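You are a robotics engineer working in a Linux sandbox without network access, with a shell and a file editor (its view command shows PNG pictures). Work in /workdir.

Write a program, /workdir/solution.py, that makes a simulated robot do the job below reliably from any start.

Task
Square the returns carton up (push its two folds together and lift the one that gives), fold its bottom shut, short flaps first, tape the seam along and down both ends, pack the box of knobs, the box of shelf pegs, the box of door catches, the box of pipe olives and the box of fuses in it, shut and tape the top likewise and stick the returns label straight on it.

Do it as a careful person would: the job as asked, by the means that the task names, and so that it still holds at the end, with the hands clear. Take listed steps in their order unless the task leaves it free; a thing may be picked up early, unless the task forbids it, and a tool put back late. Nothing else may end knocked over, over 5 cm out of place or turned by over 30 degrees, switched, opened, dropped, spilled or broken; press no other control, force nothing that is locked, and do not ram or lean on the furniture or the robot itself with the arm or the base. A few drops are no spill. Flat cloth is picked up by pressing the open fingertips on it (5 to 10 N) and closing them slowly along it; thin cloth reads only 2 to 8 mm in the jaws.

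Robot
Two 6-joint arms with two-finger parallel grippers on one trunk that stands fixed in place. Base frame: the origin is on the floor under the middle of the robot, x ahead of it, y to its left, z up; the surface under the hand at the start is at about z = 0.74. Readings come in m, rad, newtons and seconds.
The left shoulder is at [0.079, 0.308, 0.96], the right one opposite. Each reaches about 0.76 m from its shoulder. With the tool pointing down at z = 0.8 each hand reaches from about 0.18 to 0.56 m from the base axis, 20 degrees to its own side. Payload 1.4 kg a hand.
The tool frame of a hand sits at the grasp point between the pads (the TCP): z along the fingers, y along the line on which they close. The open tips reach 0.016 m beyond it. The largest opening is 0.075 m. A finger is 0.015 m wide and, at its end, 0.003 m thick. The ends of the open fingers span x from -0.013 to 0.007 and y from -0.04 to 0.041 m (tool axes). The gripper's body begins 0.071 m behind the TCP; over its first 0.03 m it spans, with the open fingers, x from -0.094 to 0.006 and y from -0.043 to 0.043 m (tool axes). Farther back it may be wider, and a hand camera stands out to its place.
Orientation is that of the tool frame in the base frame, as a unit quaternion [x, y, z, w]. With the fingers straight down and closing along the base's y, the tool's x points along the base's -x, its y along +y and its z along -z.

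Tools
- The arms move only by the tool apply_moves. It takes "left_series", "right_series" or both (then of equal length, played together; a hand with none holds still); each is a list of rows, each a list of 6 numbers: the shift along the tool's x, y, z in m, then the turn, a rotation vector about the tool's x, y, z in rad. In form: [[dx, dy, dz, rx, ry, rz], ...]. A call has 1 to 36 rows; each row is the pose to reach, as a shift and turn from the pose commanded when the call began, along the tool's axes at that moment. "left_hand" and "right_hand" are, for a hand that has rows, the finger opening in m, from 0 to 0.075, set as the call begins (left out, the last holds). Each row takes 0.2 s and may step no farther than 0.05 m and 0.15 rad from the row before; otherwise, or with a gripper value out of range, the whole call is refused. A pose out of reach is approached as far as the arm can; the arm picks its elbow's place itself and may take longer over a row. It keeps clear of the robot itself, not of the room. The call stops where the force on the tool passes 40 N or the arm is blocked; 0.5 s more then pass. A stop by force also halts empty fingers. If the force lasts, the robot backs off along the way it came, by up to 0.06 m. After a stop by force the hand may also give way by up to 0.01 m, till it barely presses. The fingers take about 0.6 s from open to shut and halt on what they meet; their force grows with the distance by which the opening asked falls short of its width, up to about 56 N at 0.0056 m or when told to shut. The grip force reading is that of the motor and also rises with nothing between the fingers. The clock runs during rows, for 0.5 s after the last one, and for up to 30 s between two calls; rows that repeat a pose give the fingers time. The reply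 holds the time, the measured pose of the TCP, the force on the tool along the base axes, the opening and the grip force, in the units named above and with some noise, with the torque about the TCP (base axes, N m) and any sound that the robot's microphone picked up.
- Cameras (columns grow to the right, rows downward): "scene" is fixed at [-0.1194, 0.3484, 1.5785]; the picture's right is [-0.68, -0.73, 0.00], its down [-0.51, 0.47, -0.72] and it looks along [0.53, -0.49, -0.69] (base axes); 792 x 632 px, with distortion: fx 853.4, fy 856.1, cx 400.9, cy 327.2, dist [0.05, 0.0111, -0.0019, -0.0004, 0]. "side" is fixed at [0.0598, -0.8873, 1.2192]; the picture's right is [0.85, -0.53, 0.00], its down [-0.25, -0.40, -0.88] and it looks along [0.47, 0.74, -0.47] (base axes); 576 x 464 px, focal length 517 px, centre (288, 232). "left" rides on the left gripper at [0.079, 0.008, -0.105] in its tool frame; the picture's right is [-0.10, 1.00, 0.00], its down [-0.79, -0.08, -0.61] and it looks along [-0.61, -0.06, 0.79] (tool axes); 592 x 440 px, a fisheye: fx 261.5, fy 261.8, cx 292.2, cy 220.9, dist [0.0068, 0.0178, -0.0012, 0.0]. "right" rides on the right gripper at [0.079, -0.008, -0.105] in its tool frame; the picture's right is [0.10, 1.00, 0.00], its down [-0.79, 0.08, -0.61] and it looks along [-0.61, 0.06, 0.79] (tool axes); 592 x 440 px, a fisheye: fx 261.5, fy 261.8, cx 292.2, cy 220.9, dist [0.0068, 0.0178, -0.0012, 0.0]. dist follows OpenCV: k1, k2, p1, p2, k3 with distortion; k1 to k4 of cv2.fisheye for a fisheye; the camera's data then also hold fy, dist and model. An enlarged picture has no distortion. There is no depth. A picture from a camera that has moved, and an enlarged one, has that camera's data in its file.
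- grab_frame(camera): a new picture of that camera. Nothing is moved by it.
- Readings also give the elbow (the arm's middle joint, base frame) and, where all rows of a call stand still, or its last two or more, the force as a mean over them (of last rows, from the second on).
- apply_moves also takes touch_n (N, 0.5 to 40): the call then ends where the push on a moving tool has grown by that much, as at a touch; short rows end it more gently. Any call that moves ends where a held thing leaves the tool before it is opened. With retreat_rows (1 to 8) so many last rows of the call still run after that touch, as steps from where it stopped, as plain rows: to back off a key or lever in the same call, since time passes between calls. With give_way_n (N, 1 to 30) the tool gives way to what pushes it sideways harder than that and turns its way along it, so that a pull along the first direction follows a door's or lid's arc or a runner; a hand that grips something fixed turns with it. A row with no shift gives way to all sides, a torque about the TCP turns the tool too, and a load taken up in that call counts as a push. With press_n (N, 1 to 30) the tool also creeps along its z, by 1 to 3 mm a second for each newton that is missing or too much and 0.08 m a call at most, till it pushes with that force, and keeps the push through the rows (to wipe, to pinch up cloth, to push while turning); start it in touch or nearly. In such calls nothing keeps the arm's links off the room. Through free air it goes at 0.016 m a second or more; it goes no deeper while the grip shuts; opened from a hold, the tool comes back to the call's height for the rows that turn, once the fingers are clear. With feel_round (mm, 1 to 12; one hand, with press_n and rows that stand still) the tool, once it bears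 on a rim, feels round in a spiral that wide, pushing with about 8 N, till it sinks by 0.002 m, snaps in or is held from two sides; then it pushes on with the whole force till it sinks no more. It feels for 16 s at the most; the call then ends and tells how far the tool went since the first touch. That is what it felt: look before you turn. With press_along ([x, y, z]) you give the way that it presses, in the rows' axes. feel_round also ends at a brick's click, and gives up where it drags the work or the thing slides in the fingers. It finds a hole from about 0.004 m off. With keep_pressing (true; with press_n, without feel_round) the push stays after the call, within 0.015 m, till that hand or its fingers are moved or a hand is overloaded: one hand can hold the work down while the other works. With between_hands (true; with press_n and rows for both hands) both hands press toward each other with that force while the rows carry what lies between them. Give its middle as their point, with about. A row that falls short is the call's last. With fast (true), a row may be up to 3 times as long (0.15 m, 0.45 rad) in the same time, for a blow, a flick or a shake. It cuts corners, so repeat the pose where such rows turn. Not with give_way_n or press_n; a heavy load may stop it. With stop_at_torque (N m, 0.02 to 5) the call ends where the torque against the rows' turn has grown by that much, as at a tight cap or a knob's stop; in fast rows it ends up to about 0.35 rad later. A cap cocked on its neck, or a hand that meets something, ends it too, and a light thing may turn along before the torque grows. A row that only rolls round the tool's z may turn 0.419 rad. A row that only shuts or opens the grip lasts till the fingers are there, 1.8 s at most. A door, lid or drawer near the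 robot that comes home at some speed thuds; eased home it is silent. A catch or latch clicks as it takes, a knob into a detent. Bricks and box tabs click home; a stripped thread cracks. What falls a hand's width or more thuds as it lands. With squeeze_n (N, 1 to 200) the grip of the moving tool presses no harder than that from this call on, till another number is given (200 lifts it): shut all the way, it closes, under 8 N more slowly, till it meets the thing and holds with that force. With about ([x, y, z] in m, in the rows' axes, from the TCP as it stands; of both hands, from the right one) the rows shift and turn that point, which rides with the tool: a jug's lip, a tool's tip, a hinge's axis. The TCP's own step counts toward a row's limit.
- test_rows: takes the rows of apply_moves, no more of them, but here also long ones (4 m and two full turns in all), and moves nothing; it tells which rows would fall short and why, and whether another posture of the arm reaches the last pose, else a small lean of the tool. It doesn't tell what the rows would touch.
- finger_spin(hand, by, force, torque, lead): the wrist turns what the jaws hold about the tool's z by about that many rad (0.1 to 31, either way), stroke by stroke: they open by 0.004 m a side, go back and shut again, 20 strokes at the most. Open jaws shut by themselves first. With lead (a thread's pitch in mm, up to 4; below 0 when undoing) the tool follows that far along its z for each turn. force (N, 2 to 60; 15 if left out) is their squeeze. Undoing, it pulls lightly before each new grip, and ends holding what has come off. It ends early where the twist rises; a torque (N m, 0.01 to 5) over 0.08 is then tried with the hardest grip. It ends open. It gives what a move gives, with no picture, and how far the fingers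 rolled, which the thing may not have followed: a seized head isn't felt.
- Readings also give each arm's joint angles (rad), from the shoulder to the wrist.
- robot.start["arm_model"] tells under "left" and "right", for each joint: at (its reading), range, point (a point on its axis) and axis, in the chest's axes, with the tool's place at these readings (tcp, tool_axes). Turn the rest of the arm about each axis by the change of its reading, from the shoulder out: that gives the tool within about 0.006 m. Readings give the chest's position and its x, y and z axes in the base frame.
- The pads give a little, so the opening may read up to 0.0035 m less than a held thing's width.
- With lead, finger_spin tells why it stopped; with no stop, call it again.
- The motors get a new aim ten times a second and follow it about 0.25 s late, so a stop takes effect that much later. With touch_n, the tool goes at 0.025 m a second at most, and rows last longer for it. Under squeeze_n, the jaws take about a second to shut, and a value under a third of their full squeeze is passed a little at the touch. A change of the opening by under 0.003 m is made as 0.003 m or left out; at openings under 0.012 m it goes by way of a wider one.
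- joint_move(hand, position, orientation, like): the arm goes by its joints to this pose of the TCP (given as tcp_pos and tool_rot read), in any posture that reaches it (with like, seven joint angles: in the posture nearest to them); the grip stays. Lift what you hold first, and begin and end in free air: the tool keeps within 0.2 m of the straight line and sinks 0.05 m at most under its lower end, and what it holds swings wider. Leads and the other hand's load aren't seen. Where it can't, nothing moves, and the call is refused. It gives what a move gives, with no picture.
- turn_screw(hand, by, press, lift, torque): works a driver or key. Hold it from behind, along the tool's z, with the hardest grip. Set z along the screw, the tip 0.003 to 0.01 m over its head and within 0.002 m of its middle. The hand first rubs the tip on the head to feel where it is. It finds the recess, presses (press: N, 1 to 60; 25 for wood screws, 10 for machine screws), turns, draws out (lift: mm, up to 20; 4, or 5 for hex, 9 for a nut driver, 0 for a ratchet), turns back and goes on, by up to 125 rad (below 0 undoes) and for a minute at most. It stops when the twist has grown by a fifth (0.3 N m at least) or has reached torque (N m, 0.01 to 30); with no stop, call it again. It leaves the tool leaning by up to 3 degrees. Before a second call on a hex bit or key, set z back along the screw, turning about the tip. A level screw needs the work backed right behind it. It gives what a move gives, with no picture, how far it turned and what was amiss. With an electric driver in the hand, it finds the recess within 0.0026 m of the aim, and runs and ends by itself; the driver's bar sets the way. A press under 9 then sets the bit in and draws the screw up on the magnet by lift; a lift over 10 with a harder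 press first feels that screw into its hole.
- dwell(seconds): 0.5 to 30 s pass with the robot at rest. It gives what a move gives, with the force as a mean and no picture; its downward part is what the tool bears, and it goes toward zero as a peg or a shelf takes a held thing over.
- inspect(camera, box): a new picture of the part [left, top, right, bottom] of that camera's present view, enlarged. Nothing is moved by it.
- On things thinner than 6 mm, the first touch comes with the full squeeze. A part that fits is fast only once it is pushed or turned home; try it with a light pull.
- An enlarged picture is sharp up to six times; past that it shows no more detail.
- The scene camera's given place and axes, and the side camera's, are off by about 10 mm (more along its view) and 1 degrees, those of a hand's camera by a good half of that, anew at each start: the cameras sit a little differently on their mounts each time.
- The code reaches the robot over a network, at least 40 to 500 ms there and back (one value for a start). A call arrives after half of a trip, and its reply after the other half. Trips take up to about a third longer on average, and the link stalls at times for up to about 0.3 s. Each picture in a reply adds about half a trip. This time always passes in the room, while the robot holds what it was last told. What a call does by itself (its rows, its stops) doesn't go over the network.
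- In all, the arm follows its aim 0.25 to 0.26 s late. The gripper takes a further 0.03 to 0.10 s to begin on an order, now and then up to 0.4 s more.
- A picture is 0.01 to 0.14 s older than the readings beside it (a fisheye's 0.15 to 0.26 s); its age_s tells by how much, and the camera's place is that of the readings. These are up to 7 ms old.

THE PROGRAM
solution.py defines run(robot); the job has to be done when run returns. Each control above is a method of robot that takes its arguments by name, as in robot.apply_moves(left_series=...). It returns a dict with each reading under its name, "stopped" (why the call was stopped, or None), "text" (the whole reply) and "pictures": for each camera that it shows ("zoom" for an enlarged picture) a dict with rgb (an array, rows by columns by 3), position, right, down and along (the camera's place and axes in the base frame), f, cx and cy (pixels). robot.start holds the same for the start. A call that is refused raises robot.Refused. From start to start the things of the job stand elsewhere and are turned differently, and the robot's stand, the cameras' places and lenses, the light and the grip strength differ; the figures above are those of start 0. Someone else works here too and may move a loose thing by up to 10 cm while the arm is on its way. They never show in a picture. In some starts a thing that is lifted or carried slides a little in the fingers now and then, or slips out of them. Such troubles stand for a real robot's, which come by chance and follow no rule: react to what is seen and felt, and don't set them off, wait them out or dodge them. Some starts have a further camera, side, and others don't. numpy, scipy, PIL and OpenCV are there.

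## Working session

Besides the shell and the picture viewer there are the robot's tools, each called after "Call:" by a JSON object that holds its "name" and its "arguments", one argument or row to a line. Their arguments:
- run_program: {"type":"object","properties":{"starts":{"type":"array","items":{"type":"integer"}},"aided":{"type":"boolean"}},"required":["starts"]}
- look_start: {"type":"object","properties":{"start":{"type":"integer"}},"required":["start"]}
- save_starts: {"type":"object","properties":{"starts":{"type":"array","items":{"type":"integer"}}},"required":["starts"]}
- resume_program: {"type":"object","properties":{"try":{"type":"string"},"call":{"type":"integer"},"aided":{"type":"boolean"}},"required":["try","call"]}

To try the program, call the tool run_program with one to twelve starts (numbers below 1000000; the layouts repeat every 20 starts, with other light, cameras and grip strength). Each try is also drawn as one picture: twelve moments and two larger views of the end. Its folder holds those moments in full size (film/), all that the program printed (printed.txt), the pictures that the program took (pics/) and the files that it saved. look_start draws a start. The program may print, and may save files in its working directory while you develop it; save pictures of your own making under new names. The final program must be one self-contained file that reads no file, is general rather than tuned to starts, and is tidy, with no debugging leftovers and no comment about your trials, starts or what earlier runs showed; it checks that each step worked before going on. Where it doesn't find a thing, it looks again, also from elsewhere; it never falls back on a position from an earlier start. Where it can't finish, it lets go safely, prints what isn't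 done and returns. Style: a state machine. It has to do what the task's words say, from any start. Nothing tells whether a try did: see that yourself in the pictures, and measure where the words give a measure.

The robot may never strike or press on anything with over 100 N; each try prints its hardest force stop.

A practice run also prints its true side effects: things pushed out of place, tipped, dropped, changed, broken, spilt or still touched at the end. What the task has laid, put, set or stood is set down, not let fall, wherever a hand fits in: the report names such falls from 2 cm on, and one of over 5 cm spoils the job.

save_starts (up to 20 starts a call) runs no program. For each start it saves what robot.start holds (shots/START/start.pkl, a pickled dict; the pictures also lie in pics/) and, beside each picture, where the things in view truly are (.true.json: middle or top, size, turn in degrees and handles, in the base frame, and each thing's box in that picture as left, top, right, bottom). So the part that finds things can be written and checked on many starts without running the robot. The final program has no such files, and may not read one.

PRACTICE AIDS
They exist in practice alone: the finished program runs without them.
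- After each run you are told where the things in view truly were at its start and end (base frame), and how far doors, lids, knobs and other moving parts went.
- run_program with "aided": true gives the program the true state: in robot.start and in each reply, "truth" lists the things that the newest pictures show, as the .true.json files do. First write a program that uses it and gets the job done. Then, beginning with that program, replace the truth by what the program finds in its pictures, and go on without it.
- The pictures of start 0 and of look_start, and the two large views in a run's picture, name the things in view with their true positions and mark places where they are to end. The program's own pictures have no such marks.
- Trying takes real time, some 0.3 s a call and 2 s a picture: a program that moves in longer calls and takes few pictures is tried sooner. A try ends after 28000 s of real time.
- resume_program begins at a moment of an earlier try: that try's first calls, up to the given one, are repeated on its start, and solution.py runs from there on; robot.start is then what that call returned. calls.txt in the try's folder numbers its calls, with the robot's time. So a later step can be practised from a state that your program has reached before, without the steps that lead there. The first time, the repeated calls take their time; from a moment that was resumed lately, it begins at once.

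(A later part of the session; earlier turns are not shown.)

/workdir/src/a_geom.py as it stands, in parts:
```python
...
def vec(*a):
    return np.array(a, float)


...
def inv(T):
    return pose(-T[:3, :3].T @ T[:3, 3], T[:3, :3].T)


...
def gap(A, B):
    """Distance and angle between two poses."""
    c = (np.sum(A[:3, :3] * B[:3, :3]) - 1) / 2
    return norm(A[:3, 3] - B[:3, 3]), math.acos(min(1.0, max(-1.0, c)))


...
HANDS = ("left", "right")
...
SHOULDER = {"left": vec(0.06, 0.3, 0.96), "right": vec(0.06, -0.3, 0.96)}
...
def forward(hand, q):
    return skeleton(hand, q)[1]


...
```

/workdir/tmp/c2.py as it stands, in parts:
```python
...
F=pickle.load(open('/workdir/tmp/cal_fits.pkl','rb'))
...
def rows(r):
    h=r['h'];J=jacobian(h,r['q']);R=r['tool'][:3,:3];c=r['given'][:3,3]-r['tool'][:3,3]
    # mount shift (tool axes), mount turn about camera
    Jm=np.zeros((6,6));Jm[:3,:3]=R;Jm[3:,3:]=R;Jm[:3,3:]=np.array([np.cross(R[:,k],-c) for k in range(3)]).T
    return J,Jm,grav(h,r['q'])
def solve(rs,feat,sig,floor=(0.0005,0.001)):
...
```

```bash
cd /workdir/tmp && cat > c3.py <<'E'
from c2 import *
for s in (5,47):
  res=F[s]
  for h in HANDS:
    rs=[r for r in res if r['h']==h and r['frac']>0.8 and r['n']>70]
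    M=np.array([(inv(r['tool'])@r['given'])[:3,3] for r in rs]);print(s,h,'mount spread',(M.std(0)*1000).round(1),(M.mean(0)*1000).round(1))
    print(' fk err',np.round([gap(forward(h,r['q']),r['tool'])[0]*1000 for r in rs],1))
for s,res in F.items():
    for h in HANDS:
        rs=[r for r in res if r['h']==h and r['frac']>0.8 and r['n']>70]
        qm=np.mean([r['q'] for r in rs],0)
        def Jw(r):
            J=np.eye(6);c=r['tool'][:3,3]-vec(0.45,-0.25,0.745);J[:3,3:]=np.array([np.cross(e,c) for e in np.eye(3)]).T;return J
        def f0(r): J,Jm,g=rows(r);return np.hstack([J,Jm,Jw(r)])
        def f1(r): J,Jm,g=rows(r);return np.hstack([J,Jm,J*(r['q']-qm)])
        def f2(r): J,Jm,g=rows(r);return np.hstack([J,Jm,np.r_[r['given'][:3,3]-vec(0.45,-0.25,0.745),0,0,0][:,None]])
        base=[0.05]*6+[0.005]*3+[0.01]*3
        print(s,h,len(rs))
        for f,sg in ((f0,base+[0.01]*6),(f1,base+[0.05]*6),(f2,base+[0.05])):
            p,chi,sd,e=solve(rs,f,sg);e=np.array(e)
            print('  chi',np.median(chi).round(1),'q',np.degrees(p[:6]).round(1),'mount',(p[6:9]*1000).round(1),np.degrees(p[9:12]).round(1),(p[12:]*1000).round(1),'rms',(e[:,:3].std()*1000).round(1),np.degrees(e[:,3:].std()).round(2))
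E
python3 c3.py
```

```text
5 left mount spread [0.9 0.8 0.4] [  79.4    7.9 -105.6]
 fk err [0.5 0.2 0.7 0.6 0.4 0.4 0.6 0.8 0.5 0.5 0.4 0.1 0.2 0.9 0.4 0.3 0.1 0.4 0.3 0.4]
5 right mount spread [0.4 0.4 0.4] [  80.1   -8.  -104.6]
 fk err [0.5 0.2 0.4 0.5 0.1 0.4 0.3 0.3 0.2 0.3 0.5 0.2 0.5 0.4 0.1 0.2 0.3 0.6 0.2 0.4]
47 left mount spread [1.  0.5 0.4] [  79.5    7.7 -105.8]
 fk err [0.1 0.7 0.4 0.4 0.7 0.4 0.3 0.4 0.2 0.4 0.3 0.5 0.2 0.7 0.7]
47 right mount spread [0.5 0.6 0.6] [  79.3   -8.  -105.1]
 fk err [0.4 0.6 0.3 0.4 0.1 0.5 0.4 0.6 0.5 0.2 0.3 0.6 0.5 0.3 0.2 0.5 0.2 0.8 0.2 0.4]
5 left 20
  chi 6.6 q [ 0.4  1.  -0.5  0.4  1.   5.3] mount [2.7 4.2 3.8] [ 0.2 -0.3  0.1] [-0.2 -0.5 -2.3  7.8 -7.5  0.7] rms 1.7 0.22
  chi 8.9 q [ 0.3  1.1 -1.   0.9  0.7  5.4] mount [2.4 3.9 5.2] [ 0.2 -0.2  0.1] [ 1.3  2.2 -0.7 -6.7 -1.1 -1.7] rms 1.8 0.3
  chi 10.7 q [ 0.4  1.3 -0.7  0.5  0.8  5.4] mount [3.8 4.  3.1] [ 0.2 -0.3  0.1] [-4.1] rms 2.0 0.31
5 right 20
  chi 5.3 q [ 0.2  0.8 -0.3  4.1 -0.  -1.9] mount [-7.   0.4 -6. ] [ 0.1  0.3 -0. ] [ 19.3  -0.5  -2.1   2.4 -20.6   1.3] rms 1.3 0.27
  chi 47.0 q [-0.2  2.7 -4.   4.9  0.  -2.2] mount [-4.5  2.1  4.3] [ 0.4 -0.2 -0.1] [-28.3 -44.8 -22.2 -27.9  -3.6  -0.8] rms 2.8 0.74
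  chi 71.8 q [ 0.   0.3 -2.3  4.7  0.4 -2.2] mount [-4.1  2.4 -1.8] [ 0.1  0.3 -0. ] [-38.8] rms 2.8 0.59
25 left 18
  chi 7.2 q [ 0.4  0.7 -0.4  0.7  0.8  5.1] mount [-3.7 -4.3  2.3] [-0.  -0.6  0.4] [ 3.  -1.3 -3.3  2.3 -8.7 -1.1] rms 2.0 0.25
  chi 8.0 q [ 0.4  1.4 -1.   0.7  0.6  5.4] mount [-3.1 -4.4  3.5] [-0.  -0.7  0.4] [ 4.3  2.5  6.   2.5  4.6 -2.5] rms 2.1 0.24
  chi 12.5 q [ 0.5  1.1 -0.5  0.4  0.8  5.4] mount [-3.1 -4.5  3.2] [-0.  -0.6  0.4] [-2.2] rms 2.2 0.28
25 right 21
  chi 4.8 q [ 0.1  0.6 -0.2  4.2 -0.  -2.3] mount [ 2.4 -4.2 -2.3] [-0.4  0.   0. ] [ 19.6   0.3  -2.7   1.7 -21.8   0.5] rms 1.1 0.22
  chi 44.4 q [-0.2  2.6 -3.9  4.9 -0.1 -2.7] mount [ 5.3 -2.8  8.1] [-0.2 -0.5  0. ] [-26.  -44.  -19.5 -26.3  -0.3   2.4] rms 2.9 0.71
  chi 62.8 q [ 0.   0.1 -2.1  4.6  0.3 -2.6] mount [ 4.9 -2.7  2.2] [-0.5  0.1  0. ] [-38.6] rms 2.9 0.57
2 left 17
  chi 26.8 q [ 0.9  0.3  0.7  0.3  1.1 -0.1] mount [  4.5   2.  -14.8] [-1.1 -0.2 -0. ] [ 4.6 -2.2 -6.5 10.3 -6.8 -1. ] rms 2.3 0.43
  chi 22.1 q [ 1.   0.3 -0.1  1.   0.6  0.3] mount [ 3.9  2.8 -6.3] [-0.8 -0.3 -0. ] [ -1.8 -11.9 -17.8 -31.8 -12.8  -7.2] rms 2.3 0.44
  chi 27.8 q [ 1.2  0.7  0.8 -0.2  0.9  0.4] mount [  8.4   2.  -18.8] [-1.  -0.3 -0. ] [-24.2] rms 2.2 0.47
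2 right 21
  chi 20.1 q [-0.  -0.2 -0.5  4.5  0.  -1. ] mount [ 4.7 -2.6 -4.8] [-0.3  0.   0. ] [17.7  0.  -8.6  1.8 -5.   1.6] rms 1.7 0.34
  chi 46.0 q [-0.3  3.  -4.4  5.1 -0.1 -1.1] mount [ 6.3 -1.6  4. ] [-0.1 -0.2 -0. ] [-23.7 -41.6 -19.2 -26.8  -5.1   6. ] rms 3.2 0.72
  chi 47.8 q [-0.2  0.4 -2.2  4.4  0.2 -1. ] mount [ 6.3 -0.6 -1.1] [-0.2  0.2 -0.1] [-40.6] rms 2.7 0.49
47 left 15
  chi 7.2 q [ 0.2  0.6  0.3  1.7 -1.4 -1.8] mount [ -0.3   0.5 -10.6] [-0.2  0.1 -0.1] [  7.   -4.4   0.7   2.  -17.9  -2.1] rms 1.1 0.19
  chi 6.6 q [ 0.1  1.4 -0.9  1.6 -1.7 -1.4] mount [ 0.1 -1.2 -8.4] [-0.1 -0.1 -0.1] [ -6.9 -13.7 -11.4 -12.4   8.   -1.3] rms 1.4 0.28
  chi 9.9 q [ 0.5  0.4 -0.2  1.8 -1.5 -1.2] mount [ 1.1 -0.2 -9.5] [-0.1  0.1 -0.1] [-14.4] rms 1.7 0.31
47 right 20
  chi 5.6 q [ 0.3  0.6  0.   0.9 -0.9 -1.7] mount [0.6 3.3 0.7] [ 0.3 -0.2 -0.1] [  8.6  -3.1   0.5   2.2 -20.6   1.8] rms 1.5 0.28
  chi 13.7 q [-0.2  1.  -1.1  0.9 -0.8 -2.2] mount [1.7 3.9 4.4] [ 0.3 -0.4 -0.1] [ -9.5 -17.2 -10.5 -12.2   2.7   1.9] rms 2.1 0.48
  chi 13.4 q [-0.  -0.2 -0.5  1.  -0.6 -2.1] mount [2.2 3.9 2.7] [ 0.2 -0.2 -0.1] [-16.2] rms 1.9 0.41
```

```bash
cd /workdir/tmp && cat > c4.py <<'E'
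from c2 import *
def Jb(r):
    J=np.eye(6);c=r['tool'][:3,3]-SHOULDER[r['h']];J[:3,3:]=np.array([np.cross(e,c) for e in np.eye(3)]).T;return J[:,:5]
if __name__=='__main__':
 for s,res in F.items():
    for h in HANDS:
        rs=[r for r in res if r['h']==h and r['frac']>0.8 and r['n']>70]
        def f0(r): J,Jm,g=rows(r);return np.hstack([J,Jm,Jb(r)])
        def f1(r): J,Jm,g=rows(r);return np.hstack([J,Jm,Jb(r)[:,:3]])
        def f2(r): J,Jm,g=rows(r);return np.hstack([J,Jm,Jb(r)[:,:3],(J*g)[:,1:]])
        def f3(r): J,Jm,g=rows(r);return np.hstack([J,Jm,Jb(r)[:,:3],(J*np.tanh(g/0.03))[:,3:]])
        base=[0.05]*6+[0.005]*3+[0.01]*3
        print(s,h,len(rs))
        for f,sg in ((f0,base+[0.03]*5),(f1,base+[0.03]*3),(f2,base+[0.03]*3+[0.02]*5),(f3,base+[0.03]*3+[0.02]*3)):
            p,chi,sd,e=solve(rs,f,sg);e=np.array(e)
            print('  chi',np.median(chi).round(1),'q',np.degrees(p[:6]).round(1),'mount',(p[6:9]*1000).round(1),np.degrees(p[9:12]).round(1),(p[12:]*1000).round(1),'rms',(e[:,:3].std()*1000).round(1),np.degrees(e[:,3:].std()).round(2))
        if s==5: print((sd*1000).round(1))
E
python3 c4.py
```

```text
5 left 20
  chi 6.6 q [ 0.5  1.  -0.5  0.4  1.   5.3] mount [2.7 4.2 3.8] [ 0.2 -0.3  0.1] [-2.3 -2.5 -1.   8.  -7.7] rms 1.7 0.22
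  chi 9.5 q [ 0.5  1.3 -0.8  0.6  0.8  5.5] mount [3.3 4.1 3.4] [ 0.2 -0.3  0.1] [-0.3 -1.9 -0.9] rms 1.9 0.31
  chi 7.9 q [0.5 0.4 0.1 0.4 0.8 5.4] mount [2.5 3.8 3.8] [ 0.1 -0.2  0.1] [ 0.1 -2.8 -1.   0.8 -1.3  7.8  1.   5.9] rms 1.8 0.28
  chi 7.6 q [ 0.4  1.4 -0.5  0.   0.8  5.4] mount [2.9 3.8 3.5] [ 0.1 -0.3  0.1] [-0.7 -1.8  1.3  3.5 -1.3  0.8] rms 1.7 0.3
[1.8 2.6 4.1 4.6 1.  9.7 0.5 1.3 0.6 1.2 1.2 9.5 0.9 0.8 1.5 1.  0.8 1.5]
5 right 20
  chi 5.3 q [ 0.2  0.9 -0.3  4.1 -0.  -1.9] mount [-7.1  0.4 -6. ] [ 0.1  0.3 -0. ] [ 14.8  -1.6 -10.6   2.5 -22. ] rms 1.3 0.27
  chi 9.4 q [ 0.2  0.   0.1  3.9  0.  -1.8] mount [-6.3  0.3 -5.9] [ 0.1  0.2 -0. ] [18.8 -0.8 -4.5] rms 1.5 0.4
  chi 7.5 q [ 0.1 -0.9  0.6  4.  -0.  -1.9] mount [-6.3  0.3 -4.6] [ 0.1  0.2 -0.1] [18.4 -0.3 -5.1  1.3 -1.7 11.1  1.2 20.1] rms 1.4 0.38
  chi 5.8 q [ 0.1  0.1  0.2  3.5 -0.  -1.9] mount [-5.5  0.5 -4.3] [ 0.1  0.1 -0.1] [18.1 -0.3 -1.8  4.1  0.6  3.8] rms 1.4 0.37
[1.4 3.  4.3 4.5 0.8 9.6 0.6 1.3 0.7 1.4 1.5 9.5 0.5 0.5 1.3 0.8 0.8 1.6]
25 left 18
  chi 7.2 q [ 0.3  0.7 -0.4  0.7  0.8  5.1] mount [-3.7 -4.3  2.3] [-0.  -0.6  0.4] [ 1.7 -1.4 -5.7  2.3 -9.1] rms 2.0 0.25
  chi 10.2 q [ 0.3  0.7 -0.4  0.7  0.8  5.3] mount [-3.3 -4.5  2.2] [-0.  -0.6  0.4] [ 3.8 -0.9 -3.4] rms 2.1 0.28
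  chi 8.7 q [ 0.3  0.6 -0.5  0.6  0.7  5.2] mount [-3.4 -4.7  1.8] [-0.  -0.6  0.4] [ 3.5 -1.4 -3.9  0.2  0.7  1.2 -5.3 17.3] rms 2.1 0.26
  chi 8.8 q [ 0.3  0.9 -0.3  0.4  0.7  5.2] mount [-3.5 -4.4  2.5] [-0.  -0.6  0.4] [ 3.4 -0.7 -1.6  2.  -0.5  3.6] rms 2.1 0.27
25 right 21
  chi 4.6 q [ 0.2  0.6 -0.2  4.2 -0.  -2.3] mount [ 2.3 -4.2 -2.4] [-0.4  0.   0. ] [ 14.8  -0.3 -11.6   1.8 -23. ] rms 1.1 0.22
  chi 8.7 q [ 0.2 -0.3  0.3  4.   0.  -2.3] mount [ 3.1 -4.3 -2.2] [-0.5 -0.   0.1] [19.2  0.2 -5.3] rms 1.4 0.36
  chi 8.0 q [ 0.1 -1.2  0.7  4.3 -0.1 -2.4] mount [ 3.  -4.2 -1.8] [-0.4 -0.   0. ] [18.8  0.6 -8.1  1.1 -1.8  7.8 -4.8  7.4] rms 1.3 0.32
  chi 7.6 q [ 0.1 -0.2  0.4  3.7 -0.  -2.4] mount [ 3.6 -4.2 -1. ] [-0.4 -0.1  0.1] [18.4  0.6 -3.2  3.5 -0.1  1.4] rms 1.4 0.33
2 left 17
  chi 26.9 q [ 0.9  0.2  0.8  0.3  1.1 -0.1] mount [  4.5   2.  -14.8] [-1.1 -0.2 -0. ] [ 3.6 -4.1 -3.6 11.  -7.1] rms 2.3 0.43
  chi 32.9 q [0.9 0.6 0.4 0.5 0.9 0.1] mount [  5.1   1.5 -15.5] [-1.1 -0.3 -0. ] [ 5.7 -3.2 -4.3] rms 2.5 0.49
  chi 23.5 q [ 1.  -2.   3.5 -0.2  1.   0.3] mount [ 3.1  2.7 -8.6] [-0.9  0.1 -0. ] [ 5.4 -3.6  0.3  2.2 -6.4 30.8 36.1 23.9] rms 2.1 0.45
  chi 28.0 q [0.9 0.7 0.5 0.5 0.9 0.2] mount [  5.6   1.7 -14.8] [-1.1 -0.4 -0. ] [ 5.3 -3.8 -2.6  0.6  1.9  9.2] rms 2.4 0.46
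2 right 21
  chi 20.1 q [ 0.1 -0.2 -0.5  4.5  0.  -1. ] mount [ 4.7 -2.6 -4.9] [-0.3  0.   0. ] [ 16.7  -1.  -10.9   1.9  -5.3] rms 1.7 0.34
  chi 21.2 q [ 0.1 -0.4 -0.4  4.5  0.  -1. ] mount [ 4.8 -2.8 -4.9] [-0.3  0.1  0. ] [17.4 -0.5 -9. ] rms 1.8 0.36
  chi 14.7 q [ 0.  -1.9 -0.1  4.3  0.  -0.9] mount [ 4.1 -2.8 -3.9] [-0.3  0.1 -0. ] [ 18.6  -0.1  -9.6   1.8   1.3   6.6   6.2 -16.4] rms 1.6 0.33
  chi 13.2 q [-0.  -0.2 -0.3  4.   0.  -1. ] mount [ 4.8 -2.7 -2.5] [-0.3  0.1  0. ] [16.3 -0.1 -4.9  4.5  2.8 -0.1] rms 1.7 0.35
47 left 15
  chi 7.1 q [ 0.   0.6  0.3  1.7 -1.4 -1.8] mount [ -0.4   0.5 -10.7] [-0.2  0.1 -0.1] [  4.   -4.1  -5.6   1.9 -19.5] rms 1.1 0.19
  chi 11.4 q [-0.   0.1  0.6  1.7 -1.4 -1.5] mount [ 0.5  1.  -9.6] [-0.1 -0.1 -0.1] [ 9.2 -2.9 -1.6] rms 1.5 0.35
  chi 3.9 q [ 0.1 -0.4  0.   1.2 -1.8 -1.4] mount [-1.2 -0.4 -8.1] [-0.1  0.1 -0.1] [ 4.  -3.   0.3  1.   2.1  8.7 -8.7 11.2] rms 1.3 0.26
  chi 6.1 q [ 0.1  0.6  0.6  1.  -1.6 -1.5] mount [ 0.1  0.1 -7.5] [-0.1 -0.1 -0.1] [ 5.5 -1.7  3.1  4.3 -2.2  4.2] rms 1.4 0.29
47 right 20
  chi 5.4 q [ 0.4  0.7  0.   0.8 -0.9 -1.7] mount [0.5 3.3 0.7] [ 0.3 -0.2 -0.1] [  4.1  -4.3  -7.9   2.3 -21.8] rms 1.5 0.28
  chi 12.0 q [ 0.4 -0.2  0.3  0.8 -0.8 -1.8] mount [1.5 2.9 1.1] [ 0.2 -0.3 -0.1] [ 7.6 -3.5 -2.3] rms 1.7 0.4
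  chi 8.0 q [ 0.3 -1.3  0.8  0.8 -0.9 -1.8] mount [1.2 3.1 1.4] [ 0.2 -0.3 -0.1] [ 7.1 -3.1 -4.7  1.2 -1.2  8.1 -6.8 13.6] rms 1.4 0.33
  chi 7.0 q [ 0.3 -0.1  0.2  0.6 -0.8 -1.9] mount [2.3 3.  2.7] [ 0.2 -0.4 -0.2] [ 6.4 -2.8 -0.4  4.  -0.3  3. ] rms 1.7 0.38
```

```bash
cd /workdir && ls && wc -l src/*.py exp/*.py
```

```text
__pycache__
devlib.py
exp
go.sh
last.sh
lib.py
m.py
mk.sh
mock.py
pics
runs
see.sh
shots
solution.py
src
st.sh
start0
tmp
tools_montage.py
tr.sh
  180 src/a_geom.py
  182 src/b_motion.py
  143 src/c_room.py
   26 src/d_gun.py
   57 src/dev.py
   67 src/e_carton.py
  147 src/f_sight.py
   35 exp/e1.py
   32 exp/e10.py
   32 exp/e11.py
    8 exp/e12.py
    4 exp/e13.py
    4 exp/e14.py
    6 exp/e15.py
   18 exp/e16.py
   10 exp/e17.py
   14 exp/e18.py
   14 exp/e19.py
   24 exp/e2.py
   20 exp/e20.py
   18 exp/e21.py
   27 exp/e22.py
   19 exp/e23.py
   22 exp/e24.py
   17 exp/e25.py
   21 exp/e26.py
   19 exp/e27.py
   15 exp/e28.py
   20 exp/e29.py
   24 exp/e3.py
   15 exp/e30.py
   20 exp/e31.py
   26 exp/e32.py
   26 exp/e4.py
   21 exp/e5.py
    6 exp/e6.py
    9 exp/e7.py
   26 exp/e8.py
   15 exp/e9.py
   32 exp/lib1.py
  109 exp/lib2.py
   37 exp/lib3.py
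   26 exp/lib4.py
 1593 total
```

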